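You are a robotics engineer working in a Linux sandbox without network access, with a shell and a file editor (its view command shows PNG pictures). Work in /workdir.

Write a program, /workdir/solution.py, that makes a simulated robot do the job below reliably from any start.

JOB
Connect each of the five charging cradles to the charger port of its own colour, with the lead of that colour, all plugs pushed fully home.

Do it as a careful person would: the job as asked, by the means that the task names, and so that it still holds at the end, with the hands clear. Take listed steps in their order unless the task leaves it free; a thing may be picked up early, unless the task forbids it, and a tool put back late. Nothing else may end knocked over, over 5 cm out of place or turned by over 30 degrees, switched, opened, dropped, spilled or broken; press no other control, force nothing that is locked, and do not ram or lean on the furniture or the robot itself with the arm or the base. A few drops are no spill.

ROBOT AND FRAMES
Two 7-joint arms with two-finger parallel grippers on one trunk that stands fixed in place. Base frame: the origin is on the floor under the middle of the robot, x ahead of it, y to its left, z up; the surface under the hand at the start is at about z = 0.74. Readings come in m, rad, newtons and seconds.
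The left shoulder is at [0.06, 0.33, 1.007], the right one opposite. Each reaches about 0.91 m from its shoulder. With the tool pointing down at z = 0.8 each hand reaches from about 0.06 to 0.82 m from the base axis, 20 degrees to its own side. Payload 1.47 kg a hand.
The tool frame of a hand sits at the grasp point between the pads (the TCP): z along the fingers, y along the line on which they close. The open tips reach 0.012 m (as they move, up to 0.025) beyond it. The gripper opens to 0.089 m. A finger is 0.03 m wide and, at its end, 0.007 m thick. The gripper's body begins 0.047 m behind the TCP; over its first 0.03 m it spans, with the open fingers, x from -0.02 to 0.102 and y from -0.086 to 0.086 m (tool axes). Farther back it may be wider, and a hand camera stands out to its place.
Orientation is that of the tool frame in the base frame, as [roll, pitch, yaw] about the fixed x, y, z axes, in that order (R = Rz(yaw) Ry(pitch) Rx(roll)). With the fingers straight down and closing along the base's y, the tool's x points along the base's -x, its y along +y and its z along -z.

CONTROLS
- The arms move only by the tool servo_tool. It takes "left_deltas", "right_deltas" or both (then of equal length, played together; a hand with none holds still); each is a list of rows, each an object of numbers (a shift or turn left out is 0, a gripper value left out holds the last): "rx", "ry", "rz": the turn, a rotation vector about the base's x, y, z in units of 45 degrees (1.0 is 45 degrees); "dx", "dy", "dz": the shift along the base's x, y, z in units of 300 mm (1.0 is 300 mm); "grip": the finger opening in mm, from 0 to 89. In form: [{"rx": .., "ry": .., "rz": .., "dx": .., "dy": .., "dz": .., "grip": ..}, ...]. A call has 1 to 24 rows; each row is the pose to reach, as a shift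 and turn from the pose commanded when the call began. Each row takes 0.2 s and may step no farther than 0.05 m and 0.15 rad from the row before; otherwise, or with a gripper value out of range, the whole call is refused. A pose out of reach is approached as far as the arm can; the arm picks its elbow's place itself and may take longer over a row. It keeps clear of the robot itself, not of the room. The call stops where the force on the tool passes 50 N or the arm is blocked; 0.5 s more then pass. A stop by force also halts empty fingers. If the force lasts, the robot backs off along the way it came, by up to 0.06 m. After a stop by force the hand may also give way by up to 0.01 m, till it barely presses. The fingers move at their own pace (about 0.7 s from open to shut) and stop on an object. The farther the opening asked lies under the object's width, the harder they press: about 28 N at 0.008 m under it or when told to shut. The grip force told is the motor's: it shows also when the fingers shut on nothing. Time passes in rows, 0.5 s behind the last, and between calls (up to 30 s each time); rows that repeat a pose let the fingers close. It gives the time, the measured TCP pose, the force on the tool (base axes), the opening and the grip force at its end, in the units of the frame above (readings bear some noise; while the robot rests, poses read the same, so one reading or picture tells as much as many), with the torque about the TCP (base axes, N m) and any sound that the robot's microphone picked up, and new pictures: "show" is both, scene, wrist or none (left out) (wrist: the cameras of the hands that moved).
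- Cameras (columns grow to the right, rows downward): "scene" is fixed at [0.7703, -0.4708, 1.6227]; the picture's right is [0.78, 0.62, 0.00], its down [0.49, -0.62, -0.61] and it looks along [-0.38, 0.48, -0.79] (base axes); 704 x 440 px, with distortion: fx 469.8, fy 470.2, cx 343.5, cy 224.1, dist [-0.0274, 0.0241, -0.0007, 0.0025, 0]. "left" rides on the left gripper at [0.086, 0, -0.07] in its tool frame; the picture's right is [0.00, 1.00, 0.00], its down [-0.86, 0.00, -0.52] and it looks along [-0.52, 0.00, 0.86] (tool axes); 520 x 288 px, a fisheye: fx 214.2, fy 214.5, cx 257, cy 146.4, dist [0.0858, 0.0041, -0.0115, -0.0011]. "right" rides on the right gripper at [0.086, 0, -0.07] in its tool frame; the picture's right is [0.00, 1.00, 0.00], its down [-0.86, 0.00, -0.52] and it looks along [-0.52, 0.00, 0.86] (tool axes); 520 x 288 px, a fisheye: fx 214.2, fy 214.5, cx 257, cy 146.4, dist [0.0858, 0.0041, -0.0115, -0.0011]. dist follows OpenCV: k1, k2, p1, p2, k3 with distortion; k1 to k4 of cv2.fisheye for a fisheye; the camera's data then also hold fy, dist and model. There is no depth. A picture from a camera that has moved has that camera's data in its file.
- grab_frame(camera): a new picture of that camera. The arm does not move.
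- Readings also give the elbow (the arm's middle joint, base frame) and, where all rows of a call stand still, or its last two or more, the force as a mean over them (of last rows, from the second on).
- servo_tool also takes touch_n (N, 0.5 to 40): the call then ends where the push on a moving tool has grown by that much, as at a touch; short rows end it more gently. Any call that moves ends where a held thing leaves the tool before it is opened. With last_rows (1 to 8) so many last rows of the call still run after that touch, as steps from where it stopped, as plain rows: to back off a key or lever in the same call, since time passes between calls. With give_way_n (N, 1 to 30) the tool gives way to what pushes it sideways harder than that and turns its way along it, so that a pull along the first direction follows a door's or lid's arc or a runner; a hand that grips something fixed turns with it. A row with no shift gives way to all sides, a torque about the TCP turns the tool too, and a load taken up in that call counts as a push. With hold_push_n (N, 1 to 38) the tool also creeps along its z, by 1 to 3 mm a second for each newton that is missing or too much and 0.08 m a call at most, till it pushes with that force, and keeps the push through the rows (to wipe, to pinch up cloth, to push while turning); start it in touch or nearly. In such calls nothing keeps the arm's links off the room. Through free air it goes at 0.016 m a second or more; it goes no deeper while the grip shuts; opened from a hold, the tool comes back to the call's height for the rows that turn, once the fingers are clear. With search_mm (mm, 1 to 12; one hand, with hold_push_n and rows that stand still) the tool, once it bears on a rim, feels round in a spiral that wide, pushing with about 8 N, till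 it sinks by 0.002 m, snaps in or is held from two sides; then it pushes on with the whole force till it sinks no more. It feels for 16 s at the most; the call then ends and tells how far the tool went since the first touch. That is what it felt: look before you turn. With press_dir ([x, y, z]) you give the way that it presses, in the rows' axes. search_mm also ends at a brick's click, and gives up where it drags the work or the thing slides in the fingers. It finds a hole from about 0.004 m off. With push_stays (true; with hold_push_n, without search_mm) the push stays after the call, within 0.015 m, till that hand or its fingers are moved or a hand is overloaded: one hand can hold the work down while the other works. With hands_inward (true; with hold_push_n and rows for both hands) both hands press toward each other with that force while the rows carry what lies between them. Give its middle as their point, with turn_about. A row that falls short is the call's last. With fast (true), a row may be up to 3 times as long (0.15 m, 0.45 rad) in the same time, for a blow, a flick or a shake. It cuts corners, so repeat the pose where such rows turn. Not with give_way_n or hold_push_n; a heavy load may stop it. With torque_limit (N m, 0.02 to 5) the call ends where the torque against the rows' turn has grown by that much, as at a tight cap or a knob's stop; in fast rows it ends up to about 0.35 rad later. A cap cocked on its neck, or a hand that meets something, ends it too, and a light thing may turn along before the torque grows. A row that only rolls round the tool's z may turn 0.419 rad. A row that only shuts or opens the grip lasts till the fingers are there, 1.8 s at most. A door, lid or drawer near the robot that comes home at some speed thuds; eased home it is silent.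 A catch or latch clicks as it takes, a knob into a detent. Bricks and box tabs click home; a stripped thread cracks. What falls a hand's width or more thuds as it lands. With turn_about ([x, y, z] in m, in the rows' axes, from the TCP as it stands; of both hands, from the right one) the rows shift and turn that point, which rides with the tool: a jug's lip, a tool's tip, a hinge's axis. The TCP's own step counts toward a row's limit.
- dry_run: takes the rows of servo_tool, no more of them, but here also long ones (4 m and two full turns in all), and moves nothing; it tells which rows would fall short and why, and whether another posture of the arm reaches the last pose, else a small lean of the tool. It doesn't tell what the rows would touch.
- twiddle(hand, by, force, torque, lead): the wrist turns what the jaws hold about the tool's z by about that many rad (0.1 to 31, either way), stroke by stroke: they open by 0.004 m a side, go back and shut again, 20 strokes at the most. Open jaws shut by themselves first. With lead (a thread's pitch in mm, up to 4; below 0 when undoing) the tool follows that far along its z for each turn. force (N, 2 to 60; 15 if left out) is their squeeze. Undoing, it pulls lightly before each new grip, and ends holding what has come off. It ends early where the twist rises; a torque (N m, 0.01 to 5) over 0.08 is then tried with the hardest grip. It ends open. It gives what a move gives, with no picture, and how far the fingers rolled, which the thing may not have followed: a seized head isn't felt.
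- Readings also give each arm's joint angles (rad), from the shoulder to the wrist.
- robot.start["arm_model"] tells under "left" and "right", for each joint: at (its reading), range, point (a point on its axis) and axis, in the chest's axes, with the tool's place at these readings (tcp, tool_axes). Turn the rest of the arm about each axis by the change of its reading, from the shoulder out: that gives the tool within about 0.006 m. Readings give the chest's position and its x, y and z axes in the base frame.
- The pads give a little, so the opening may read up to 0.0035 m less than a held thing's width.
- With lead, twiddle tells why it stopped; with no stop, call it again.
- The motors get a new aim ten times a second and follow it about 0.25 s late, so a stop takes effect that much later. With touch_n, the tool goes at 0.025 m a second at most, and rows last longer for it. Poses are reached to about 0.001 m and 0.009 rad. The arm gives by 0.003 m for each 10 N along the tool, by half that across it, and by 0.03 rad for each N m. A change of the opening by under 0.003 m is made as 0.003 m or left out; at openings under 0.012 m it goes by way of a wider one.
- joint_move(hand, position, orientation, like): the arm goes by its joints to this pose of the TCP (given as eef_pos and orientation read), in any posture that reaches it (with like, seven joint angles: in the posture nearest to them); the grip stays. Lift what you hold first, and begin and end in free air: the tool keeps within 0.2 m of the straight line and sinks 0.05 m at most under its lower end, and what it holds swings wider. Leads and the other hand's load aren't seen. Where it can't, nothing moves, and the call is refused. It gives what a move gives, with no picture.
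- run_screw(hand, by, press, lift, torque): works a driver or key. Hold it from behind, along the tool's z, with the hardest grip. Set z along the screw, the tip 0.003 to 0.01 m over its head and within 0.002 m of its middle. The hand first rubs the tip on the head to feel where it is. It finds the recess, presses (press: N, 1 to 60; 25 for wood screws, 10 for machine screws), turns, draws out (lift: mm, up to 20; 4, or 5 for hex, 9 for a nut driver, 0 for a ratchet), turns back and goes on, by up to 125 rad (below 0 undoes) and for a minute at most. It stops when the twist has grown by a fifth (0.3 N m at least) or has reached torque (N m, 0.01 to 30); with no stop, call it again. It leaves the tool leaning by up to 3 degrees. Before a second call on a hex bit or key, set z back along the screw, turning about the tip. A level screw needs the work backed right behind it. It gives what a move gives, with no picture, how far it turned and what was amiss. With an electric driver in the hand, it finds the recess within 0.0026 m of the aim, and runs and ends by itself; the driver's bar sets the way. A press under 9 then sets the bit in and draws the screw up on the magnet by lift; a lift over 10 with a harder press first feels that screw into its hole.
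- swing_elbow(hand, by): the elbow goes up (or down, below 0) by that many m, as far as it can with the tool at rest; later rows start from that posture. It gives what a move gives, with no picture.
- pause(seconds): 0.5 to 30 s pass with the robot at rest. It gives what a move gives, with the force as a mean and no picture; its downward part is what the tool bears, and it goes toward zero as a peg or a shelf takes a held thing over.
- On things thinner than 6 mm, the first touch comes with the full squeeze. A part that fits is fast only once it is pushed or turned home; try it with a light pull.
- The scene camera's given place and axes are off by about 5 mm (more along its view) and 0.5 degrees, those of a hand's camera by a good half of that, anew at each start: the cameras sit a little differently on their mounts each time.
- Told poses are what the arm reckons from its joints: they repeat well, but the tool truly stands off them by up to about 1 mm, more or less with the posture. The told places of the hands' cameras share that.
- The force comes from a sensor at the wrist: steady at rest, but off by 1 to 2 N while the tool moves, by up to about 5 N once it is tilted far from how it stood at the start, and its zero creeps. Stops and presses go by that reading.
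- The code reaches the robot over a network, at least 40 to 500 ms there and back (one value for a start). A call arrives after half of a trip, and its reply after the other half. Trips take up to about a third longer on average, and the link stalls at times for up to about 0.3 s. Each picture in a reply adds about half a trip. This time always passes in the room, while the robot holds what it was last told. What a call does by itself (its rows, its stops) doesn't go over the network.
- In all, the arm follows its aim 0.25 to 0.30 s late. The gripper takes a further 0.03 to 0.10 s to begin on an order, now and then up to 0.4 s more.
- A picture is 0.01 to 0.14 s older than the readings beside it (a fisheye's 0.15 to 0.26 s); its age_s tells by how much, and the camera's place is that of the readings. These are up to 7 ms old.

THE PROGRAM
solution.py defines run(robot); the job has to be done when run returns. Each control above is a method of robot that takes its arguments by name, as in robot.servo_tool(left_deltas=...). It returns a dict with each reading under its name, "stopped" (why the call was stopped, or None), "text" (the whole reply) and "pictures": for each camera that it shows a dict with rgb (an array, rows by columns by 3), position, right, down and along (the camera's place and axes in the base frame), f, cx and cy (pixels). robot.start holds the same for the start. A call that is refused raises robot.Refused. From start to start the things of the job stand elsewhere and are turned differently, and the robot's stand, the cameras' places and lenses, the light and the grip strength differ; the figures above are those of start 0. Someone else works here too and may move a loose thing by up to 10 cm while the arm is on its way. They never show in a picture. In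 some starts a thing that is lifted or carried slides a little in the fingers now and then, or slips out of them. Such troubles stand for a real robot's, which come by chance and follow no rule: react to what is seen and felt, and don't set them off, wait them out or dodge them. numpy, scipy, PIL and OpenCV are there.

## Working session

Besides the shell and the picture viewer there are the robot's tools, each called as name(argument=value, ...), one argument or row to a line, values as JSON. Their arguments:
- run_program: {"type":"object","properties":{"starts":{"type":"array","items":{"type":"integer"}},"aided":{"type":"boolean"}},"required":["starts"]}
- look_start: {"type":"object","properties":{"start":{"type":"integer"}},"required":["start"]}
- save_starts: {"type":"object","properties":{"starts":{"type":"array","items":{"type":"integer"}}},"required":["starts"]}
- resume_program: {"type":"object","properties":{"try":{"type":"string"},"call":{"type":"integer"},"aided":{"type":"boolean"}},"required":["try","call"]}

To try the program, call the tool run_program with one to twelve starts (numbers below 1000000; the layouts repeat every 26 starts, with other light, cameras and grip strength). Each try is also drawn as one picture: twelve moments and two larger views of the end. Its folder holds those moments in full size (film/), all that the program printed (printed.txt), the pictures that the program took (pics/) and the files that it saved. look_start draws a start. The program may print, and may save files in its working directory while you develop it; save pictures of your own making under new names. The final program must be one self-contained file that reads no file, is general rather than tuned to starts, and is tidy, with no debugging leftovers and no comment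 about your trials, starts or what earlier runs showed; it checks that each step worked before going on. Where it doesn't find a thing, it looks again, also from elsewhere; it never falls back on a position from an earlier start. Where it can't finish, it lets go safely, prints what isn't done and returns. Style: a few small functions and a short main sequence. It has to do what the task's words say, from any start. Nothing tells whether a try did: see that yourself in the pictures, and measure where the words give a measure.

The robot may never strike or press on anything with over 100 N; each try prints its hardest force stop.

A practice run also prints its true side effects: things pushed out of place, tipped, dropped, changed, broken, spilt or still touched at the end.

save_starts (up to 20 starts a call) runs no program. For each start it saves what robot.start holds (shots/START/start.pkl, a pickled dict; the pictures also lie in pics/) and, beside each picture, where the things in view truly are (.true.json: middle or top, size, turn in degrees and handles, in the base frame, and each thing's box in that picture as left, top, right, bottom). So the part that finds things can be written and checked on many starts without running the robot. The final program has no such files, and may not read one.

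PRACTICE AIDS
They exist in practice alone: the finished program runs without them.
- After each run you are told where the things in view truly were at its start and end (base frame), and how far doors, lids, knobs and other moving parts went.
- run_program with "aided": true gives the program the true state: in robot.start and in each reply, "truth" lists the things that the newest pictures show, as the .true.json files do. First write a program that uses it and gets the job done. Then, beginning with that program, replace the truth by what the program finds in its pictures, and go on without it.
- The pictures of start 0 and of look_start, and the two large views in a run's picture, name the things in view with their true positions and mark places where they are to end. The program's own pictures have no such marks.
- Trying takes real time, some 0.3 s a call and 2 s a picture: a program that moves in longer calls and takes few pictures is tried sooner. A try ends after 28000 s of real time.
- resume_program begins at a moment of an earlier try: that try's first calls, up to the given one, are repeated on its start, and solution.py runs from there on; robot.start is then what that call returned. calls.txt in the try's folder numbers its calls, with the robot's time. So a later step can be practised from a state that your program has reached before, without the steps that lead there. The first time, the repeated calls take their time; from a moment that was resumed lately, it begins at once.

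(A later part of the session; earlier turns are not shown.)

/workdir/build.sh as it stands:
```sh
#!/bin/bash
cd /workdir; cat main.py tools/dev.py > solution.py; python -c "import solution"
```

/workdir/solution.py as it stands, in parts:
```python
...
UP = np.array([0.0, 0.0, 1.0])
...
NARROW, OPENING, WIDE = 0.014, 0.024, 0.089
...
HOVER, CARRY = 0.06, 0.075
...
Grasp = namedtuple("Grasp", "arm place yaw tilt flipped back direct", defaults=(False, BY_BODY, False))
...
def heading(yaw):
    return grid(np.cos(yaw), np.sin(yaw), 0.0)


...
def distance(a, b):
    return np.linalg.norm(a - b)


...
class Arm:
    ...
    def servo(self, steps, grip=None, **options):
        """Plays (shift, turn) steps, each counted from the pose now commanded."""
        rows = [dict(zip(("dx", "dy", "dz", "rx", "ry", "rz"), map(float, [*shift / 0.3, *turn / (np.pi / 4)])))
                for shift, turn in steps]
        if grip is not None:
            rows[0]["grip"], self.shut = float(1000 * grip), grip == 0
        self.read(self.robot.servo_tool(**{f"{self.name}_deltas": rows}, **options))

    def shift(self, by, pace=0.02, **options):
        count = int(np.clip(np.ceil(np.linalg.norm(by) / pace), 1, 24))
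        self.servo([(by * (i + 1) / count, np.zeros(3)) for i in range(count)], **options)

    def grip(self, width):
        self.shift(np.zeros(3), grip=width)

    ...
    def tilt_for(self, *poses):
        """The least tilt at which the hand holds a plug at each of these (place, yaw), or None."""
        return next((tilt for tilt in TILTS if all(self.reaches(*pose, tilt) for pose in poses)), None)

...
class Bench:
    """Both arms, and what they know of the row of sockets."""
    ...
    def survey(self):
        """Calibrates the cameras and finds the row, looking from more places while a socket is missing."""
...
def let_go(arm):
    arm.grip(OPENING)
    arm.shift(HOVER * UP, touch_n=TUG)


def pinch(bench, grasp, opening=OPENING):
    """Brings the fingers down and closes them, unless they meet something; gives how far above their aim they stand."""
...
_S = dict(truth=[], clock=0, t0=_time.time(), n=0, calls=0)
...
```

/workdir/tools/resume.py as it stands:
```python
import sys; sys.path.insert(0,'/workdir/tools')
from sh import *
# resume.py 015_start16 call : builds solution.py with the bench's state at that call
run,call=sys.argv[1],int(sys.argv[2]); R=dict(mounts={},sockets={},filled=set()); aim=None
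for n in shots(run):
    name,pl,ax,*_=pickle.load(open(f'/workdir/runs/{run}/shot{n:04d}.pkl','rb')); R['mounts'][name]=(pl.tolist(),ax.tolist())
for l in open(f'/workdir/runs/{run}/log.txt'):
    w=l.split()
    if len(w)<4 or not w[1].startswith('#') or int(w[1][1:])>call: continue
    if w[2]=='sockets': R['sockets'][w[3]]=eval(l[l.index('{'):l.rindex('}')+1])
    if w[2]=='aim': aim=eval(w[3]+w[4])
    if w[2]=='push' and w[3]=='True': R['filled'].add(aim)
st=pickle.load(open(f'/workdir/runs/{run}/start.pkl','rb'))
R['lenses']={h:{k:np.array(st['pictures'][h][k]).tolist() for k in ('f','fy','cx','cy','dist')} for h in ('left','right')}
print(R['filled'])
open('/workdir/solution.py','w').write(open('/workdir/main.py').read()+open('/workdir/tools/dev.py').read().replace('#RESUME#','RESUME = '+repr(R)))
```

```bash
cd /workdir; grep -E ' (press|eased|seat) ' runs/028_start220/log.txt | sed -e 's/ F .*//' | cut -c8-200
```

```text
#15 press False 0.5 [([-9.8, -2.1, 3.7], 0.1), ([-16.8, -2.2, 3.9], 0.4), ([-23.6, -2.2, 4.0], 0.5), ([-23.5, -0.7, 2.4], 0.5)]
#16 eased [-6.5 -1.1  1.3] [-0.3  0.1 -0.3]
#19 seat ('black', 'cradle') ([0.6, -0.255, 0.776], 90)
#32 press False 0.4 [([-5.7, -1.8, 1.5], 0.1), ([-14.8, -4.0, 3.7], 0.2), ([-21.7, -2.8, 3.3], 0.4), ([-20.9, -2.3, 1.6], 0.4)]
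#33 eased [-2.8  0.   0.2] [-0.3  0.1 -0.3]
#36 seat ('yellow', 'cradle') ([0.6, -0.16, 0.776], 90)
#47 press False 0.4 [([-7.4, -4.1, 2.3], 0.1), ([-14.0, -3.8, 1.7], 0.3), ([-20.1, -4.6, 2.8], 0.4), ([-17.1, -1.5, 0.1], 0.4)]
#48 eased [-2.1 -0.3  0. ] [-0.3  0.1 -0.3]
#51 seat ('green', 'port') ([0.6, -0.072, 0.776], 90)
#62 press False 0.3 [([-8.0, -4.0, 2.4], 0.1), ([-14.5, -4.1, 3.5], 0.2), ([-20.1, -4.9, 3.1], 0.3), ([-17.2, -1.3, 0.4], 0.3)]
#63 eased [-2.3  0.6  0.2] [-0.2  0.2 -0.2]
#66 seat ('blue', 'port') ([0.6, -0.036, 0.776], 90)
#85 press False 0.5 [([-7.6, 3.3, 3.1], 0.2), ([-9.8, 2.6, 2.3], 0.3), ([-15.6, 4.2, 4.4], 0.4), ([-20.8, 5.4, 5.2], 0.5), ([-19.7, 3.0, 3.0], 0.5)]
#86 eased [-3.6  0.6  0.2] [-0.3 -0.1 -0.4]
#89 seat ('black', 'port') ([0.6, 0.0, 0.776], 89)
#101 press False 0.4 [([-4.6, 1.3, 1.9], 0.1), ([-12.3, 4.2, 5.3], 0.2), ([-16.0, 3.6, 5.1], 0.2), ([-20.9, 4.0, 4.1], 0.4), ([-20.5, 2.2, 3.4], 0.4)]
#102 eased [-3.5  0.4  0.1] [-0.3 -0.1 -0.4]
#105 seat ('red', 'port') ([0.6, 0.036, 0.776], 90)
#117 press False 0.5 [([-6.9, 1.5, 2.5], 0.1), ([-11.9, 2.0, 3.3], 0.3), ([-16.6, 2.9, 4.9], 0.3), ([-22.4, 3.9, 5.2], 0.5), ([-20.7, 1.2, 1.4], 0.5)]
#118 eased [-2.3 -1.   0.1] [-0.3 -0.1 -0.5]
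#121 seat ('yellow', 'port') ([0.6, 0.072, 0.776], 90)
#133 press False 0.5 [([-7.1, 1.0, 3.0], 0.1), ([-11.0, 1.6, 3.4], 0.2), ([-17.8, 2.5, 6.1], 0.3), ([-22.5, 2.3, 4.9], 0.5), ([-21.5, 1.7, 2.9], 0.5)]
#134 eased [-4.1  0.9  0. ] [-0.3 -0.1 -0.5]
#137 seat ('green', 'cradle') ([0.6, 0.16, 0.776], 90)
#150 press False 0.6 [([-5.0, 0.0, 1.9], 0.1), ([-14.1, 1.6, 5.7], 0.3), ([-20.3, 1.8, 6.8], 0.4), ([-18.0, 1.1, 2.8], 0.6)]
#151 eased [-3.8 -0.1 -0.3] [-0.3  0.  -0.4]
#154 seat ('blue', 'cradle') ([0.599, 0.255, 0.777], 87)
#167 press False 0.4 [([-5.3, 0.0, 2.6], 0.1), ([-13.6, 0.5, 6.8], 0.2), ([-19.3, 0.0, 6.1], 0.4), ([-17.9, -0.1, 4.0], 0.4)]
#168 eased [-2.5  0.4  0. ] [-0.3 -0.1 -0.4]
#171 seat ('red', 'cradle') ([0.6, 0.35, 0.776], 90)
```

```bash
cd /workdir; python tools/resume.py 026_start220 1036 >/dev/null; cat >> solution.py <<'E'

def _run(robot):
    bench = Bench(robot); bench.survey(); arm = bench.arms[0]; socket=('blue','cradle'); ahead=heading(0.0); left=heading(np.pi/2)
    S=arm.sockets[socket]; tilt=arm.tilt_for((S,0.0))
    def tell(w):
        robot.grab_frame(camera='left')
        print(w,[(t["centre"], t["tilt"], t["yaw"]) for t in _S["truth"] if t["name"]=="blue plug" and t["centre"][1]>0.2], arm.force, arm.position, arm.width)
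    for pitch in (0.06,0.12,-0.06,0.0):
        pinch(bench, Grasp(arm, S - 0.001*ahead - 0.003*UP, 0.0, tilt)); tell('pinched')
        arm.shift(0.005*ahead,pace=0.002); tell('loaded')
        arm.servo([(np.zeros(3), -pitch*left*k) for k in (0.5,1)], turn_about=(S-arm.position).tolist()); tell('pitched %.2f'%pitch)
        arm.shift(-0.004*ahead,pace=0.002); tell('eased')
        arm.grip(OPENING); tell('open')
        arm.shift(HOVER*UP); tell('gone')
E
```

```text
(no output)
```

resume_program(
  try="026_start220",
  call=1036,
  aided=true,
)

```text
start 220: the program ran to its end; ended at 1631 s after 73 calls; force stops 0; side effects: none; picture: runs/029_start220/film.png
truly, at the start (base frame, m): red lead middle [0.416, 0.158, 0.744]; red plug middle [0.527, 0.191, 0.746], turned -97.0 degrees; red plug middle [0.549, 0.144, 0.746], turned -87.0 degrees; blue lead middle [0.445, -0.223, 0.742]; blue plug middle [0.566, -0.256, 0.746], turned -117.0 degrees; blue plug middle [0.544, -0.299, 0.746], turned -118.0 degrees; green lead middle [0.402, 0.13, 0.743]; green plug middle [0.525, 0.103, 0.746], turned -116.0 degrees; green plug middle [0.504, 0.058, 0.746], turned -106.0 degrees; yellow lead middle [0.455, 0.289, 0.742]; yellow plug middle [0.541, 0.38, 0.746], turned -55.0 degrees; yellow plug middle [0.569, 0.341, 0.746], turned -55.0 degrees; black lead middle [0.341, -0.152, 0.743]; black plug middle [0.467, -0.101, 0.746], turned -74.0 degrees; black plug middle [0.448, -0.131, 0.746], turned -62.0 degrees; electric corkscrew middle [0.706, 0.16, 0.824], turned -90.0 degrees
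truly, at the end (base frame, m): red lead middle [0.553, 0.169, 0.769]; red plug middle [0.6, 0.35, 0.776], turned -89.0 degrees; red plug middle [0.6, 0.036, 0.776], turned -90.0 degrees; blue lead middle [0.537, 0.101, 0.771]; blue plug middle [0.6, 0.255, 0.776], turned 22.0 degrees; blue plug middle [0.6, -0.036, 0.776], turned 90.0 degrees; green lead middle [0.548, 0.072, 0.768]; green plug middle [0.6, 0.16, 0.776], turned -89.0 degrees; green plug middle [0.6, -0.072, 0.776], turned -91.0 degrees; yellow lead middle [0.527, -0.049, 0.776]; yellow plug middle [0.6, -0.16, 0.776], turned -90.0 degrees; yellow plug middle [0.6, 0.072, 0.776], turned -90.0 degrees; black lead middle [0.516, -0.13, 0.759]; black plug middle [0.6, -0.255, 0.776], turned -89.0 degrees; black plug middle [0.6, 0.0, 0.776], turned -89.0 degrees; nutmeg grinder middle [0.706, 0.255, 0.818], turned -90.0 degrees
pinched [([0.599, 0.255, 0.777], 87, -4.0)] [0.3 1.3 0.5] [0.5899 0.2549 0.7965] 0.0121
loaded [([0.599, 0.255, 0.777], 87, -4.0)] [-10.5   2.6   5.3] [0.5901 0.2547 0.7967] 0.0121
pitched 0.06 [([0.6, 0.255, 0.776], 90, -129.0)] [-8.8  3.1  4.8] [0.5893 0.2547 0.7948] 0.0121
eased [([0.6, 0.255, 0.776], 91, -158.0)] [0.7 1.2 0.4] [0.5891 0.2547 0.7947] 0.0121
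open [([0.6, 0.255, 0.776], 91, -153.0)] [0.9 0.9 0.3] [0.5894 0.2545 0.795 ] 0.0239
gone [([0.6, 0.255, 0.776], 91, -153.0)] [0.5 1.1 0.5] [0.5895 0.2544 0.8554] 0.0239
pinched [([0.6, 0.255, 0.776], 91, -156.0)] [0.3 1.7 0.6] [0.5902 0.2545 0.7963] 0.0121
loaded [([0.6, 0.255, 0.776], 90, -86.0)] [-11.9   4.2   6. ] [0.5905 0.2544 0.7965] 0.0121
pitched 0.12 [([0.599, 0.255, 0.774], 97, -177.0)] [-11.6   3.4   4.9] [0.5876 0.2547 0.7934] 0.0121
eased [([0.599, 0.255, 0.774], 97, -178.0)] [-2.4  2.2  1.9] [0.5874 0.2548 0.7932] 0.0121
open [([0.599, 0.255, 0.775], 93, 175.0)] [0.9 0.7 0.4] [0.5886 0.2543 0.794 ] 0.0239
gone [([0.599, 0.255, 0.775], 93, 175.0)] [0.8 1.  0.6] [0.5887 0.2544 0.8533] 0.0239
pinched [([0.599, 0.255, 0.775], 93, 173.0)] [0.2 1.5 0.4] [0.5896 0.2543 0.7965] 0.0121
loaded [([0.599, 0.255, 0.775], 93, 174.0)] [-10.5   2.8   4.8] [0.5902 0.2543 0.7968] 0.0121
pitched -0.06 [([0.6, 0.255, 0.776], 89, 21.0)] [-10.7   3.9   5.7] [0.5917 0.2544 0.7983] 0.0121
eased [([0.6, 0.255, 0.776], 90, 43.0)] [-4.2  3.1  3.5] [0.5916 0.2544 0.7981] 0.0121
open [([0.6, 0.255, 0.776], 90, 65.0)] [0.9 1.3 0.3] [0.5916 0.2545 0.7982] 0.0239
gone [([0.6, 0.255, 0.776], 90, 65.0)] [0.7 1.3 0.2] [0.5918 0.2545 0.8577] 0.0239
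pinched [([0.6, 0.255, 0.776], 90, 39.0)] [0.8 0.9 0.9] [0.5903 0.2546 0.796 ] 0.0121
loaded [([0.6, 0.255, 0.776], 89, 1.0)] [-9.9  1.8  5.3] [0.5905 0.2545 0.7962] 0.0121
pitched 0.00 [([0.6, 0.255, 0.776], 89, 0.0)] [-9.9  1.7  5.4] [0.5905 0.2545 0.7962] 0.0121
eased [([0.6, 0.255, 0.776], 90, 20.0)] [-1.7  0.5  1.3] [0.5904 0.2545 0.7961] 0.0121
open [([0.6, 0.255, 0.776], 90, 22.0)] [0.6 1.1 0.3] [0.5914 0.2552 0.7961] 0.0239
gone [([0.6, 0.255, 0.776], 90, 22.0)] [0.7 1.2 0.4] [0.5913 0.2548 0.8557] 0.0239
clock 1631 wall 35 calls 73
```

```bash
cd /workdir; ./build.sh; cp main.py tools/main_v10.py
```

```text
(no output)
```

run_program(
  starts=[312,313,314,315,316,317,318,319,320,321,322,323],
  aided=true,
)

```text
start 312: the program ran to its end; ended at 1274 s after 788 calls; force stops 0; side effects: none; picture: runs/030_start312/film.png
truly, at the start (base frame, m): red lead middle [0.391, 0.233, 0.744]; red plug middle [0.507, 0.182, 0.746], turned -125.0 degrees; red plug middle [0.478, 0.143, 0.746], turned -124.0 degrees; blue lead middle [0.447, -0.294, 0.742]; blue plug middle [0.549, -0.221, 0.746], turned -65.0 degrees; blue plug middle [0.569, -0.265, 0.746], turned -65.0 degrees; green lead middle [0.435, 0.146, 0.743]; green plug middle [0.56, 0.125, 0.746], turned -109.0 degrees; green plug middle [0.54, 0.083, 0.746], turned -112.0 degrees; yellow lead middle [0.372, 0.307, 0.743]; yellow plug middle [0.472, 0.385, 0.746], turned -62.0 degrees; yellow plug middle [0.492, 0.341, 0.746], turned -65.0 degrees; black lead middle [0.474, 0.069, 0.743]; black plug middle [0.589, 0.021, 0.746], turned -122.0 degrees; black plug middle [0.563, -0.02, 0.746], turned -123.0 degrees
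truly, at the end (base frame, m): red lead middle [0.562, 0.244, 0.756]; red plug middle [0.65, 0.4, 0.776], turned -90.0 degrees; red plug middle [0.65, 0.086, 0.776], turned -90.0 degrees; blue lead middle [0.555, 0.159, 0.758]; blue plug middle [0.65, 0.305, 0.776], turned -90.0 degrees; blue plug middle [0.65, 0.014, 0.776], turned -90.0 degrees; green lead middle [0.543, 0.095, 0.756]; green plug middle [0.65, 0.21, 0.776], turned -90.0 degrees; green plug middle [0.65, -0.022, 0.776], turned -90.0 degrees; yellow lead middle [0.542, 0.007, 0.758]; yellow plug middle [0.65, 0.122, 0.776], turned -90.0 degrees; yellow plug middle [0.65, -0.11, 0.776], turned -90.0 degrees; black lead middle [0.547, -0.072, 0.755]; black plug middle [0.65, 0.05, 0.776], turned -90.0 degrees; black plug middle [0.65, -0.205, 0.776], turned -90.0 degrees; nutmeg grinder middle [0.756, 0.305, 0.818], turned -90.0 degrees
clock 1274 wall 746 calls 788

start 313: the program ran to its end; ended at 1430 s after 796 calls; force stops 0; side effects: none; picture: runs/030_start313/film.png
truly, at the start (base frame, m): red lead middle [0.329, 0.044, 0.742]; red plug middle [0.454, 0.059, 0.746], turned -94.0 degrees; red plug middle [0.45, 0.011, 0.746], turned -94.0 degrees; blue lead middle [0.345, -0.292, 0.742]; blue plug middle [0.458, -0.237, 0.746], turned -75.0 degrees; blue plug middle [0.47, -0.284, 0.746], turned -75.0 degrees; green lead middle [0.424, -0.01, 0.743]; green plug middle [0.517, -0.01, 0.746], turned -65.0 degrees; green plug middle [0.538, -0.053, 0.746], turned -65.0 degrees; yellow lead middle [0.45, 0.189, 0.742]; yellow plug middle [0.554, 0.26, 0.746], turned -67.0 degrees; yellow plug middle [0.573, 0.216, 0.746], turned -67.0 degrees; black lead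 middle [0.335, -0.12, 0.742]; black plug middle [0.458, -0.099, 0.746], turned -91.0 degrees; black plug middle [0.457, -0.147, 0.746], turned -91.0 degrees; electric corkscrew middle [0.706, 0.16, 0.824], turned -90.0 degrees
truly, at the end (base frame, m): red lead middle [0.511, 0.193, 0.757]; red plug middle [0.6, 0.35, 0.776], turned -90.0 degrees; red plug middle [0.6, 0.036, 0.776], turned -90.0 degrees; blue lead middle [0.504, 0.108, 0.759]; blue plug middle [0.6, 0.255, 0.776], turned -90.0 degrees; blue plug middle [0.6, -0.036, 0.776], turned -90.0 degrees; green lead middle [0.502, 0.067, 0.753]; green plug middle [0.6, 0.16, 0.776], turned -90.0 degrees; green plug middle [0.6, -0.072, 0.776], turned -90.0 degrees; yellow lead middle [0.492, -0.042, 0.758]; yellow plug middle [0.6, 0.072, 0.776], turned -90.0 degrees; yellow plug middle [0.6, -0.16, 0.776], turned -90.0 degrees; black lead middle [0.497, -0.128, 0.757]; black plug middle [0.6, 0.0, 0.776], turned -90.0 degrees; black plug middle [0.6, -0.255, 0.776], turned -90.0 degrees; nutmeg grinder middle [0.706, 0.255, 0.818], turned -90.0 degrees
clock 1430 wall 794 calls 796

start 314: the program ran to its end; ended at 1149 s after 782 calls; force stops 0; side effects: none; picture: runs/030_start314/film.png
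truly, at the start (base frame, m): red lead middle [0.546, 0.199, 0.742]; red plug middle [0.669, 0.224, 0.746], turned -90.0 degrees; red plug middle [0.67, 0.176, 0.746], turned -90.0 degrees; blue lead middle [0.515, -0.33, 0.742]; blue plug middle [0.616, -0.256, 0.746], turned -65.0 degrees; blue plug middle [0.637, -0.299, 0.746], turned -65.0 degrees; green lead middle [0.485, 0.024, 0.743]; green plug middle [0.609, 0.067, 0.746], turned -79.0 degrees; green plug middle [0.601, 0.027, 0.746], turned -81.0 degrees; yellow lead middle [0.488, 0.392, 0.742]; yellow plug middle [0.612, 0.415, 0.746], turned -91.0 degrees; yellow plug middle [0.611, 0.367, 0.746], turned -91.0 degrees; black lead middle [0.504, -0.029, 0.743]; black plug middle [0.624, -0.085, 0.746], turned -122.0 degrees; black plug middle [0.583, -0.117, 0.746], turned -118.0 degrees; candle lighter middle [0.806, -0.11, 0.832], turned -90.0 degrees
truly, at the end (base frame, m): red lead middle [0.612, 0.242, 0.757]; red plug middle [0.7, 0.4, 0.776], turned -90.0 degrees; red plug middle [0.7, 0.086, 0.776], turned -89.0 degrees; blue lead middle [0.604, 0.157, 0.758]; blue plug middle [0.7, 0.305, 0.776], turned -90.0 degrees; blue plug middle [0.7, 0.014, 0.775], turned -90.0 degrees; green lead middle [0.593, 0.093, 0.754]; green plug middle [0.7, 0.21, 0.776], turned -90.0 degrees; green plug middle [0.7, -0.022, 0.776], turned -90.0 degrees; yellow lead middle [0.592, 0.008, 0.758]; yellow plug middle [0.7, 0.122, 0.776], turned -90.0 degrees; yellow plug middle [0.7, -0.11, 0.776], turned -90.0 degrees; black lead middle [0.597, -0.076, 0.755]; black plug middle [0.7, 0.05, 0.776], turned -90.0 degrees; black plug middle [0.7, -0.205, 0.776], turned -90.0 degrees; nutmeg grinder middle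 [0.806, 0.305, 0.818], turned -90.0 degrees
clock 1149 wall 718 calls 782

start 315: the program ran to its end; ended at 1351 s after 837 calls; force stops 0; side effects: none; picture: runs/030_start315/film.png
truly, at the start (base frame, m): red lead middle [0.487, 0.16, 0.742]; red plug middle [0.606, 0.202, 0.746], turned -82.0 degrees; red plug middle [0.612, 0.154, 0.746], turned -82.0 degrees; blue lead middle [0.37, -0.234, 0.743]; blue plug middle [0.489, -0.221, 0.746], turned -103.0 degrees; blue plug middle [0.494, -0.264, 0.746], turned -89.0 degrees; green lead middle [0.427, 0.038, 0.742]; green plug middle [0.545, 0.081, 0.746], turned -81.0 degrees; green plug middle [0.552, 0.033, 0.746], turned -81.0 degrees; yellow lead middle [0.392, 0.341, 0.742]; yellow plug middle [0.513, 0.309, 0.746], turned -116.0 degrees; yellow plug middle [0.493, 0.266, 0.746], turned -116.0 degrees; black lead middle [0.49, -0.208, 0.742]; black plug middle [0.592, -0.141, 0.746], turned -75.0 degrees; black plug middle [0.616, -0.184, 0.746], turned -66.0 degrees; electric corkscrew middle [0.756, 0.21, 0.824], turned -90.0 degrees
truly, at the end (base frame, m): red lead middle [0.562, 0.242, 0.757]; red plug middle [0.65, 0.4, 0.776], turned -90.0 degrees; red plug middle [0.65, 0.086, 0.776], turned -90.0 degrees; blue lead middle [0.554, 0.158, 0.759]; blue plug middle [0.65, 0.305, 0.776], turned -89.0 degrees; blue plug middle [0.65, 0.014, 0.776], turned -90.0 degrees; green lead middle [0.542, 0.094, 0.756]; green plug middle [0.65, 0.21, 0.776], turned -90.0 degrees; green plug middle [0.65, -0.022, 0.776], turned -90.0 degrees; yellow lead middle [0.542, 0.007, 0.757]; yellow plug middle [0.65, 0.122, 0.776], turned -90.0 degrees; yellow plug middle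 [0.65, -0.11, 0.776], turned -90.0 degrees; black lead middle [0.547, -0.078, 0.756]; black plug middle [0.65, 0.05, 0.776], turned -90.0 degrees; black plug middle [0.65, -0.205, 0.776], turned -90.0 degrees; nutmeg grinder middle [0.756, 0.305, 0.818], turned -90.0 degrees
clock 1351 wall 784 calls 837

start 316: the program ran to its end; ended at 1467 s after 882 calls; force stops 0; side effects: none; picture: runs/030_start316/film.png
truly, at the start (base frame, m): red lead middle [0.419, 0.093, 0.742]; red plug middle [0.541, 0.064, 0.746], turned -115.0 degrees; red plug middle [0.521, 0.02, 0.746], turned -115.0 degrees; blue lead middle [0.508, -0.378, 0.742]; blue plug middle [0.63, -0.41, 0.746], turned -116.0 degrees; blue plug middle [0.609, -0.454, 0.746], turned -116.0 degrees; green lead middle [0.424, -0.02, 0.742]; green plug middle [0.539, -0.069, 0.746], turned -124.0 degrees; green plug middle [0.513, -0.109, 0.746], turned -124.0 degrees; yellow lead middle [0.383, 0.221, 0.742]; yellow plug middle [0.497, 0.273, 0.746], turned -76.0 degrees; yellow plug middle [0.509, 0.227, 0.746], turned -76.0 degrees; black lead middle [0.318, -0.196, 0.742]; black plug middle [0.417, -0.119, 0.746], turned -63.0 degrees; black plug middle [0.438, -0.162, 0.746], turned -63.0 degrees; candle lighter middle [0.706, -0.21, 0.832], turned -90.0 degrees
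truly, at the end (base frame, m): red lead middle [0.517, 0.128, 0.758]; red plug middle [0.6, 0.3, 0.776], turned -90.0 degrees; red plug middle [0.6, -0.014, 0.776], turned -90.0 degrees; blue lead middle [0.504, 0.056, 0.759]; blue plug middle [0.6, 0.205, 0.776], turned -90.0 degrees; blue plug middle [0.6, -0.086, 0.776], turned -90.0 degrees; green lead middle [0.509, 0.014, 0.76]; green plug middle [0.6, 0.11, 0.776], turned -90.0 degrees; green plug middle [0.6, -0.122, 0.776], turned -91.0 degrees; yellow lead middle [0.492, -0.09, 0.756]; yellow plug middle [0.6, 0.022, 0.776], turned -90.0 degrees; yellow plug middle [0.599, -0.21, 0.775], turned -90.0 degrees; black lead middle [0.497, -0.177, 0.755]; black plug middle [0.6, -0.05, 0.776], turned -90.0 degrees; black plug middle [0.6, -0.305, 0.776], turned -90.0 degrees; honey stirrer middle [0.706, -0.305, 0.831], turned -90.0 degrees
clock 1467 wall 894 calls 882

start 317: the program ran to its end; ended at 1258 s after 817 calls; force stops 0; side effects: none; picture: runs/030_start317/film.png
truly, at the start (base frame, m): red lead middle [0.431, 0.277, 0.742]; red plug middle [0.55, 0.24, 0.746], turned -121.0 degrees; red plug middle [0.528, 0.199, 0.746], turned -112.0 degrees; blue lead middle [0.429, -0.336, 0.742]; blue plug middle [0.541, -0.278, 0.746], turned -73.0 degrees; blue plug middle [0.554, -0.324, 0.746], turned -73.0 degrees; green lead middle [0.493, 0.116, 0.742]; green plug middle [0.609, 0.163, 0.746], turned -79.0 degrees; green plug middle [0.618, 0.116, 0.746], turned -79.0 degrees; yellow lead middle [0.446, 0.324, 0.744]; yellow plug middle [0.574, 0.357, 0.746], turned -75.0 degrees; yellow plug middle [0.56, 0.313, 0.746], turned -75.0 degrees; black lead middle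 [0.482, -0.177, 0.742]; black plug middle [0.596, -0.125, 0.746], turned -76.0 degrees; black plug middle [0.607, -0.171, 0.746], turned -76.0 degrees; nutmeg grinder middle [0.756, 0.305, 0.818], turned -90.0 degrees
truly, at the end (base frame, m): red lead middle [0.561, 0.243, 0.758]; red plug middle [0.65, 0.4, 0.776], turned -90.0 degrees; red plug middle [0.65, 0.086, 0.776], turned -90.0 degrees; blue lead middle [0.554, 0.158, 0.759]; blue plug middle [0.65, 0.305, 0.776], turned -89.0 degrees; blue plug middle [0.65, 0.014, 0.776], turned -90.0 degrees; green lead middle [0.543, 0.093, 0.754]; green plug middle [0.65, 0.21, 0.776], turned -90.0 degrees; green plug middle [0.65, -0.022, 0.776], turned -90.0 degrees; yellow lead middle [0.542, 0.007, 0.758]; yellow plug middle [0.65, 0.122, 0.776], turned -90.0 degrees; yellow plug middle [0.65, -0.11, 0.776], turned -90.0 degrees; black lead middle [0.547, -0.078, 0.757]; black plug middle [0.65, 0.05, 0.776], turned -90.0 degrees; black plug middle [0.65, -0.205, 0.776], turned -89.0 degrees; nutmeg grinder middle [0.756, 0.305, 0.818], turned -90.0 degrees
clock 1258 wall 749 calls 817

start 318: the program ran to its end; ended at 1236 s after 729 calls; force stops 0; side effects: none; picture: runs/030_start318/film.png
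truly, at the start (base frame, m): red lead middle [0.422, 0.244, 0.742]; red plug middle [0.547, 0.26, 0.746], turned -94.0 degrees; red plug middle [0.544, 0.212, 0.746], turned -94.0 degrees; blue lead middle [0.539, -0.198, 0.742]; blue plug middle [0.655, -0.245, 0.746], turned -123.0 degrees; blue plug middle [0.629, -0.286, 0.746], turned -123.0 degrees; green lead middle [0.461, 0.083, 0.742]; green plug middle [0.586, 0.073, 0.746], turned -105.0 degrees; green plug middle [0.573, 0.027, 0.746], turned -105.0 degrees; yellow lead middle [0.35, 0.377, 0.741]; yellow plug middle [0.476, 0.378, 0.746], turned -101.0 degrees; yellow plug middle [0.467, 0.331, 0.746], turned -101.0 degrees; black lead middle [0.455, -0.011, 0.742]; black plug middle [0.573, -0.051, 0.746], turned -120.0 degrees; black plug middle [0.549, -0.093, 0.746], turned -120.0 degrees; candle lighter middle [0.756, -0.06, 0.832], turned -90.0 degrees
truly, at the end (base frame, m): red lead middle [0.562, 0.293, 0.757]; red plug middle [0.65, 0.45, 0.776], turned -90.0 degrees; red plug middle [0.65, 0.136, 0.776], turned -90.0 degrees; blue lead middle [0.554, 0.207, 0.759]; blue plug middle [0.65, 0.355, 0.776], turned -90.0 degrees; blue plug middle [0.65, 0.064, 0.776], turned -90.0 degrees; green lead middle [0.543, 0.144, 0.755]; green plug middle [0.65, 0.26, 0.776], turned -90.0 degrees; green plug middle [0.65, 0.028, 0.776], turned -90.0 degrees; yellow lead middle [0.542, 0.057, 0.757]; yellow plug middle [0.65, 0.172, 0.776], turned -90.0 degrees; yellow plug middle [0.65, -0.06, 0.776], turned -90.0 degrees; black lead middle [0.547, -0.027, 0.757]; black plug middle [0.65, 0.1, 0.776], turned -90.0 degrees; black plug middle [0.65, -0.155, 0.776], turned -90.0 degrees; nutmeg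 grinder middle [0.756, 0.355, 0.818], turned -90.0 degrees
clock 1236 wall 720 calls 729

start 319: the program ran to its end; ended at 1040 s after 706 calls; force stops 0; side effects: none; picture: runs/030_start319/film.png
truly, at the start (base frame, m): red lead middle [0.526, 0.052, 0.742]; red plug middle [0.651, 0.047, 0.746], turned -103.0 degrees; red plug middle [0.64, 0.0, 0.746], turned -103.0 degrees; blue lead middle [0.506, -0.311, 0.742]; blue plug middle [0.632, -0.32, 0.746], turned -105.0 degrees; blue plug middle [0.619, -0.366, 0.746], turned -105.0 degrees; green lead middle [0.519, -0.095, 0.742]; green plug middle [0.634, -0.144, 0.746], turned -124.0 degrees; green plug middle [0.607, -0.184, 0.746], turned -124.0 degrees; yellow lead middle [0.382, 0.167, 0.74]; yellow plug middle [0.503, 0.2, 0.746], turned -86.0 degrees; yellow plug middle [0.506, 0.152, 0.746], turned -86.0 degrees; black lead middle [0.511, -0.243, 0.742]; black plug middle [0.636, -0.234, 0.746], turned -97.0 degrees; black plug middle [0.631, -0.282, 0.746], turned -97.0 degrees; nutmeg grinder middle [0.806, 0.155, 0.818], turned -90.0 degrees
truly, at the end (base frame, m): red lead middle [0.611, 0.093, 0.757]; red plug middle [0.7, 0.25, 0.776], turned -90.0 degrees; red plug middle [0.7, -0.064, 0.776], turned -90.0 degrees; blue lead middle [0.604, 0.008, 0.759]; blue plug middle [0.7, 0.155, 0.776], turned -90.0 degrees; blue plug middle [0.7, -0.136, 0.776], turned -90.0 degrees; green lead middle [0.593, -0.055, 0.755]; green plug middle [0.7, 0.06, 0.776], turned -90.0 degrees; green plug middle [0.7, -0.172, 0.776], turned -90.0 degrees; yellow lead middle [0.592, -0.142, 0.758]; yellow plug middle [0.7, -0.028, 0.776], turned -90.0 degrees; yellow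 plug middle [0.7, -0.26, 0.776], turned -90.0 degrees; black lead middle [0.597, -0.227, 0.757]; black plug middle [0.7, -0.1, 0.776], turned -90.0 degrees; black plug middle [0.7, -0.355, 0.776], turned -90.0 degrees; honey stirrer middle [0.806, -0.355, 0.831], turned -90.0 degrees
clock 1040 wall 669 calls 706

start 320: the program ran to its end; ended at 1332 s after 711 calls; force stops 0; side effects: none; picture: runs/030_start320/film.png
truly, at the start (base frame, m): red lead middle [0.474, 0.177, 0.744]; red plug middle [0.599, 0.166, 0.746], turned -107.0 degrees; red plug middle [0.586, 0.119, 0.746], turned -103.0 degrees; blue lead middle [0.524, -0.241, 0.743]; blue plug middle [0.641, -0.29, 0.746], turned -123.0 degrees; blue plug middle [0.612, -0.328, 0.746], turned -123.0 degrees; green lead middle [0.501, 0.073, 0.742]; green plug middle [0.625, 0.059, 0.746], turned -108.0 degrees; green plug middle [0.611, 0.013, 0.746], turned -108.0 degrees; yellow lead middle [0.44, 0.207, 0.744]; yellow plug middle [0.518, 0.304, 0.746], turned -51.0 degrees; yellow plug middle [0.549, 0.268, 0.746], turned -51.0 degrees; black lead middle [0.482, -0.143, 0.743]; black plug middle [0.567, -0.052, 0.746], turned -53.0 degrees; black plug middle [0.596, -0.091, 0.746], turned -53.0 degrees
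truly, at the end (base frame, m): red lead middle [0.652, 0.163, 0.773]; red plug middle [0.7, 0.35, 0.776], turned -90.0 degrees; red plug middle [0.7, 0.036, 0.776], turned -90.0 degrees; blue lead middle [0.623, 0.082, 0.765]; blue plug middle [0.7, 0.255, 0.776], turned -95.0 degrees; blue plug middle [0.7, -0.036, 0.776], turned -90.0 degrees; green lead middle [0.598, 0.055, 0.754]; green plug middle [0.7, 0.16, 0.776], turned -90.0 degrees; green plug middle [0.7, -0.072, 0.776], turned -90.0 degrees; yellow lead middle [0.639, -0.008, 0.767]; yellow plug middle [0.7, -0.16, 0.775], turned -17.0 degrees; yellow plug middle [0.7, 0.072, 0.776], turned -90.0 degrees; black lead middle [0.618, -0.092, 0.762]; black plug middle [0.7, 0.0, 0.776], turned -91.0 degrees; nutmeg grinder middle [0.806, 0.255, 0.818], turned -90.0 degrees; honey stirrer middle [0.806, -0.255, 0.831], turned -90.0 degrees
clock 1332 wall 789 calls 711

start 321: the program ran to its end; ended at 1078 s after 676 calls; force stops 0; side effects: none; picture: runs/030_start321/film.png
truly, at the start (base frame, m): red lead middle [0.495, 0.179, 0.742]; red plug middle [0.601, 0.246, 0.746], turned -68.0 degrees; red plug middle [0.619, 0.202, 0.746], turned -72.0 degrees; blue lead middle [0.521, -0.267, 0.742]; blue plug middle [0.646, -0.255, 0.746], turned -95.0 degrees; blue plug middle [0.642, -0.303, 0.746], turned -95.0 degrees; green lead middle [0.534, 0.1, 0.743]; green plug middle [0.65, 0.053, 0.746], turned -121.0 degrees; green plug middle [0.625, 0.012, 0.746], turned -121.0 degrees; yellow lead middle [0.534, 0.437, 0.742]; yellow plug middle [0.654, 0.473, 0.746], turned -84.0 degrees; yellow plug middle [0.659, 0.425, 0.746], turned -84.0 degrees; black lead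 middle [0.502, -0.118, 0.742]; black plug middle [0.62, -0.077, 0.746], turned -82.0 degrees; black plug middle [0.627, -0.125, 0.746], turned -82.0 degrees; honey stirrer middle [0.806, -0.155, 0.831], turned -90.0 degrees
truly, at the end (base frame, m): red lead middle [0.611, 0.294, 0.756]; red plug middle [0.7, 0.45, 0.776], turned -90.0 degrees; red plug middle [0.7, 0.136, 0.775], turned -90.0 degrees; blue lead middle [0.604, 0.207, 0.758]; blue plug middle [0.7, 0.355, 0.776], turned -90.0 degrees; blue plug middle [0.7, 0.064, 0.776], turned -90.0 degrees; green lead middle [0.593, 0.144, 0.754]; green plug middle [0.7, 0.26, 0.775], turned -90.0 degrees; green plug middle [0.7, 0.028, 0.776], turned -90.0 degrees; yellow lead middle [0.592, 0.058, 0.758]; yellow plug middle [0.7, 0.172, 0.776], turned -90.0 degrees; yellow plug middle [0.7, -0.06, 0.776], turned -90.0 degrees; black lead middle [0.597, -0.027, 0.756]; black plug middle [0.7, 0.1, 0.776], turned -90.0 degrees; black plug middle [0.7, -0.155, 0.776], turned -90.0 degrees; nutmeg grinder middle [0.806, 0.355, 0.818], turned -90.0 degrees
clock 1078 wall 634 calls 676

start 322: the program ran to its end; ended at 1367 s after 814 calls; force stops 0; side effects: none; picture: runs/030_start322/film.png
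truly, at the start (base frame, m): red lead middle [0.459, 0.074, 0.743]; red plug middle [0.594, 0.109, 0.746], turned -83.0 degrees; red plug middle [0.567, 0.063, 0.746], turned -75.0 degrees; blue lead middle [0.369, -0.351, 0.742]; blue plug middle [0.48, -0.293, 0.746], turned -73.0 degrees; blue plug middle [0.494, -0.339, 0.746], turned -73.0 degrees; green lead middle [0.488, -0.01, 0.742]; green plug middle [0.611, -0.033, 0.746], turned -111.0 degrees; green plug middle [0.594, -0.078, 0.746], turned -113.0 degrees; yellow lead middle [0.426, 0.334, 0.742]; yellow plug middle [0.549, 0.313, 0.746], turned -111.0 degrees; yellow plug middle [0.532, 0.268, 0.746], turned -111.0 degrees; black lead middle [0.399, -0.117, 0.742]; black plug middle [0.522, -0.092, 0.746], turned -90.0 degrees; black plug middle [0.523, -0.14, 0.746], turned -90.0 degrees; electric corkscrew middle [0.756, 0.16, 0.824], turned -90.0 degrees
truly, at the end (base frame, m): red lead middle [0.561, 0.192, 0.758]; red plug middle [0.65, 0.35, 0.776], turned -90.0 degrees; red plug middle [0.65, 0.036, 0.776], turned -90.0 degrees; blue lead middle [0.554, 0.109, 0.759]; blue plug middle [0.65, 0.255, 0.776], turned -90.0 degrees; blue plug middle [0.65, -0.036, 0.776], turned -90.0 degrees; green lead middle [0.543, 0.044, 0.755]; green plug middle [0.65, 0.16, 0.776], turned -90.0 degrees; green plug middle [0.65, -0.072, 0.776], turned -90.0 degrees; yellow lead middle [0.542, -0.042, 0.758]; yellow plug middle [0.65, 0.072, 0.776], turned -90.0 degrees; yellow plug middle [0.65, -0.16, 0.776], turned -90.0 degrees; black lead middle [0.547, -0.128, 0.756]; black plug middle [0.65, 0.0, 0.776], turned -90.0 degrees; black plug middle [0.65, -0.255, 0.776], turned -90.0 degrees; nutmeg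 grinder middle [0.756, 0.255, 0.818], turned -90.0 degrees
clock 1367 wall 781 calls 814

start 323: the program ran to its end; ended at 997 s after 690 calls; force stops 0; side effects: none; picture: runs/030_start323/film.png
truly, at the start (base frame, m): red lead middle [0.417, 0.104, 0.742]; red plug middle [0.542, 0.112, 0.746], turned -97.0 degrees; red plug middle [0.536, 0.065, 0.746], turned -97.0 degrees; blue lead middle [0.522, -0.527, 0.742]; blue plug middle [0.614, -0.441, 0.746], turned -58.0 degrees; blue plug middle [0.639, -0.482, 0.746], turned -58.0 degrees; green lead middle [0.415, -0.073, 0.742]; green plug middle [0.54, -0.082, 0.746], turned -105.0 degrees; green plug middle [0.527, -0.128, 0.746], turned -105.0 degrees; yellow lead middle [0.499, 0.202, 0.742]; yellow plug middle [0.624, 0.205, 0.746], turned -100.0 degrees; yellow plug middle [0.616, 0.158, 0.746], turned -100.0 degrees; black lead middle [0.383, -0.249, 0.742]; black plug middle [0.496, -0.195, 0.746], turned -75.0 degrees; black plug middle [0.508, -0.241, 0.746], turned -75.0 degrees; electric corkscrew middle [0.756, 0.06, 0.824], turned -90.0 degrees
truly, at the end (base frame, m): red lead middle [0.561, 0.093, 0.758]; red plug middle [0.65, 0.25, 0.776], turned -90.0 degrees; red plug middle [0.65, -0.064, 0.776], turned -90.0 degrees; blue lead middle [0.554, 0.007, 0.759]; blue plug middle [0.65, 0.155, 0.776], turned -90.0 degrees; blue plug middle [0.65, -0.136, 0.776], turned -90.0 degrees; green lead middle [0.544, -0.056, 0.754]; green plug middle [0.65, 0.06, 0.776], turned -90.0 degrees; green plug middle [0.65, -0.172, 0.776], turned -90.0 degrees; yellow lead middle [0.542, -0.142, 0.758]; yellow plug middle [0.65, -0.028, 0.776], turned -90.0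 degrees; yellow plug middle [0.65, -0.26, 0.776], turned -90.0 degrees; black lead middle [0.547, -0.228, 0.757]; black plug middle [0.65, -0.1, 0.776], turned -90.0 degrees; black plug middle [0.65, -0.355, 0.776], turned -90.0 degrees; honey stirrer middle [0.756, -0.355, 0.831], turned -90.0 degrees
clock 997 wall 629 calls 690
```

```bash
cd /workdir; python tools/res.py 030 | cut -c1-420; cat runs/030*/log.txt | grep ' seat ' | grep -o '[0-9]*)$' | sort | uniq -c; grep -B3 "seat ('yellow', 'cradle')" runs/030_start316/log.txt | cut -c1-220; grep "seat ('black', 'cradle')" runs/030_start320/log.txt; cat runs/030*/log.txt | grep ' push True' | head -4 | sed -e 's/ F .*//' | cut -c1-330
```

```text
030_312 ok | uu kC92:S kP130:S rC165:S rP199:S gC240:S gP279:(w20) gP301:h92(w3)DL gP324:Su yC360:h-18(w6)L bC384:L bP408:S bC443:u(w20)u bC470:h58(w3)DLu bC502:S yP539:S yC579:S..........=10
030_313 ok | uu rX97:L gC123:S gP156:S kC194:S kP226:S yX265:L yX288:Lu rC317:h46(w7)DL rC342:S rP377:S bC413:L bP439:S bC472:uuS yC514:uL yP544:S yC577:uuSu..........=10
030_314 ok | uu gX80:L kP105:S kC145:S yX177:L rC200:S rP237:h42(w7)DL rP265:L rP294:S gP329:xS gC379:S bC418:L bP447:S bC483:S yC517:L yP541:Su yC578:S..........=10
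030_315 ok | uu gX92:L kP117:S bX154:h52(w3)DL kC179:S yX216:L yX239:L rC264:S rP298:h42(w7)DL rP325:S gC362:S gP400:S yC436:L yP460:S yC494:S bC529:L bP553:S bC586:uuRRL bC627:uS..........=10
030_316 ok | uu gX101:L gX130:L kC159:S kP196:S rX244:L rX273:L gC307:S gP347:S yX388:L yX417:L rP446:S rC486:S bC524:h-18(w6)L yC547:L yP571:S yC604:S bP639:S bC677:S..........=10
030_317 ok | uu gP92:S gC129:S kP172:S kC205:S yX237:L yX260:L rC288:S rP325:S bC358:L bP382:S bC419:uuR!cL bC456:uuh54(w3)DLu bC496:S yC528:(w20) yC549:h58(w3)DL yP575:S yC609:S..........=10
030_318 ok | uu rC94:S rP131:S gC172:S gP217:S kP258:Su kC300:S yC340:L yP371:S yC409:S bC447:h78(w2)DLu bC477:L bP501:S bC536:S..........=10
030_319 ok | uu rC84:S rP116:S gC153:S gP189:S bX222:L kP248:S kC289:S bX331:L yC358:h46(w6)!dL bP380:S bC413:S yC445:h42(w8)DL yP476:S yC509:S.......Ru...=10
030_320 ok | uu kC85:S kP127:S rX165:L gC190:S gP225:S rP260:S rC297:S yC331:uuL bC368:L yP392:S yC425:(w16)S bP472:S bC505:S..........=10
030_321 ok | uu yX79:L rC102:S rP135:S gC169:S gP202:S kP237:S kC272:S yC309:h58(w3)DLu bC342:L bP368:S bC403:S yP435:S yC468:S..........=10
030_322 ok | uu gX89:L gX116:L kC140:S kP178:S rX211:L rX237:L gP262:S gC295:S yX330:L yX353:L rP376:Su rC412:S bC443:L bP467:S bC500:uuS yC545:L yP569:S yC602:S..........=10
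030_323 ok | uu gC93:S gP132:S kC166:S kP197:S yX235:L yX258:L rC281:S rP314:S bC348:L bP372:S bC406:S yC441:L yP465:S yC498:S..........=10
      6 89)
    105 90)
      3 91)
      5 92)
      1 93)
1263.9 #733 pick 20 right tilt 0.0 yaw -0.0 flip False off [ 0.1  0.5 -0.8] w 0.0119 F [-0.6  1.6 -1.3] | INHAND [-0.1 -0.9  2.9] dyaw 0 tilt 94 [ 0.612 -0.21   0.775]
1270.7 #738 press False 0.9 [([-7.1, -1.7, 2.2], 0.3), ([-13.9, -2.6, 3.7], 0.6), ([-20.6, -2.6, 4.0], 0.9), ([-18.5, -0.3, 1.5], 0.9)] F [-18.5  -0.3   1.5] end [ 0.5928 -0.2089  0.7963]
1271.8 #739 eased [-3.6 -0.3 -0.5] [-0.4  0.1 -0.4]
1276.2 #742 seat ('yellow', 'cradle') ([0.599, -0.21, 0.775], 93)
1079.3 #551 seat ('black', 'cradle') ([0.7, -0.255, 0.776], 90)
 174.9 #121 push True 10.3 [([-3.4, -0.7, 1.1], 1.6), ([-7.2, -0.7, 1.6], 3.1), ([-9.3, -1.0, 2.5], 4.4), ([-14.8, -1.9, 4.6], 5.8), ([-11.6, -0.3, 2.0], 10.2), ([-15.4, -1.1, 2.2], 10.3)]
 230.7 #156 push True 9.1 [([-4.1, 1.2, 1.6], 0.7), ([-8.7, 2.8, 1.9], 2.2), ([-10.3, 2.6, 2.6], 3.6), ([-13.9, 3.5, 3.6], 4.6), ([-11.5, 1.4, 0.7], 9.0), ([-15.4, 2.5, 0.8], 9.1)]
 291.6 #190 push True 9.0 [([-4.8, -0.4, 1.2], 1.4), ([-7.6, -0.6, 1.4], 3.2), ([-12.3, -0.2, 3.0], 4.4), ([-7.7, 0.4, -0.7], 8.7), ([-12.3, -0.2, 1.3], 9.0)]
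 357.6 #231 push True 8.8 [([-4.2, 0.5, -0.9], 1.0), ([-7.8, 2.1, 1.2], 2.9), ([-11.5, 2.7, 1.4], 3.9), ([-15.1, 2.4, 2.5], 4.9), ([-12.1, 0.9, 0.4], 8.6), ([-17.5, 2.3, 2.1], 8.8)]
```

```bash
cd /workdir; python tools/resume.py 030_start316 882 >/dev/null; cat >> solution.py <<'E'

_read = Arm.read
def read(self, reply):
    _read(self, reply); self.torque = np.array(reply[f"{self.name}_ft_torque"])
Arm.read = read
def _run(robot):
    bench = Bench(robot); bench.survey(); ahead=heading(0.0); left=heading(np.pi/2)
    for k,socket in ((1,('yellow','cradle')),(1,('green','port')),(0,('red','port')),(0,('red','cradle'))):
        arm = bench.arms[k]; S=arm.sockets[socket]; tilt=arm.tilt_for((S,0.0))
        def tell(w):
            robot.grab_frame(camera=arm.name)
            F=arm.force-f0; M=arm.torque-t0+np.cross(arm.position-S,F)
            print(w,[(t["centre"][0],t["tilt"]) for t in _S["truth"] if t["name"].endswith("plug") and distance(np.array(t["centre"]),S)<0.025], F.round(1), 'My %.3f'%(M@left), 'lever %.1f'%(1000*M@left/max(-F@ahead,1)))
        pinch(bench, Grasp(arm, S - 0.001*ahead - 0.003*UP, 0.0, tilt)); f0,t0=arm.force,arm.torque; tell(str(socket))
        arm.shift(0.008*ahead+0.0015*UP,pace=0.002); tell('loaded')
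        for pitch in (-0.02,-0.02,-0.02,-0.02,0.02,0.02,0.02,0.02):
            arm.servo([(np.zeros(3), -pitch*left)], turn_about=(S-arm.position).tolist()); tell(' %.2f'%pitch)
        arm.shift(-0.007*ahead-0.0015*UP,pace=0.002)
        let_go(arm); tell('gone')
E
```

```text
(no output)
```

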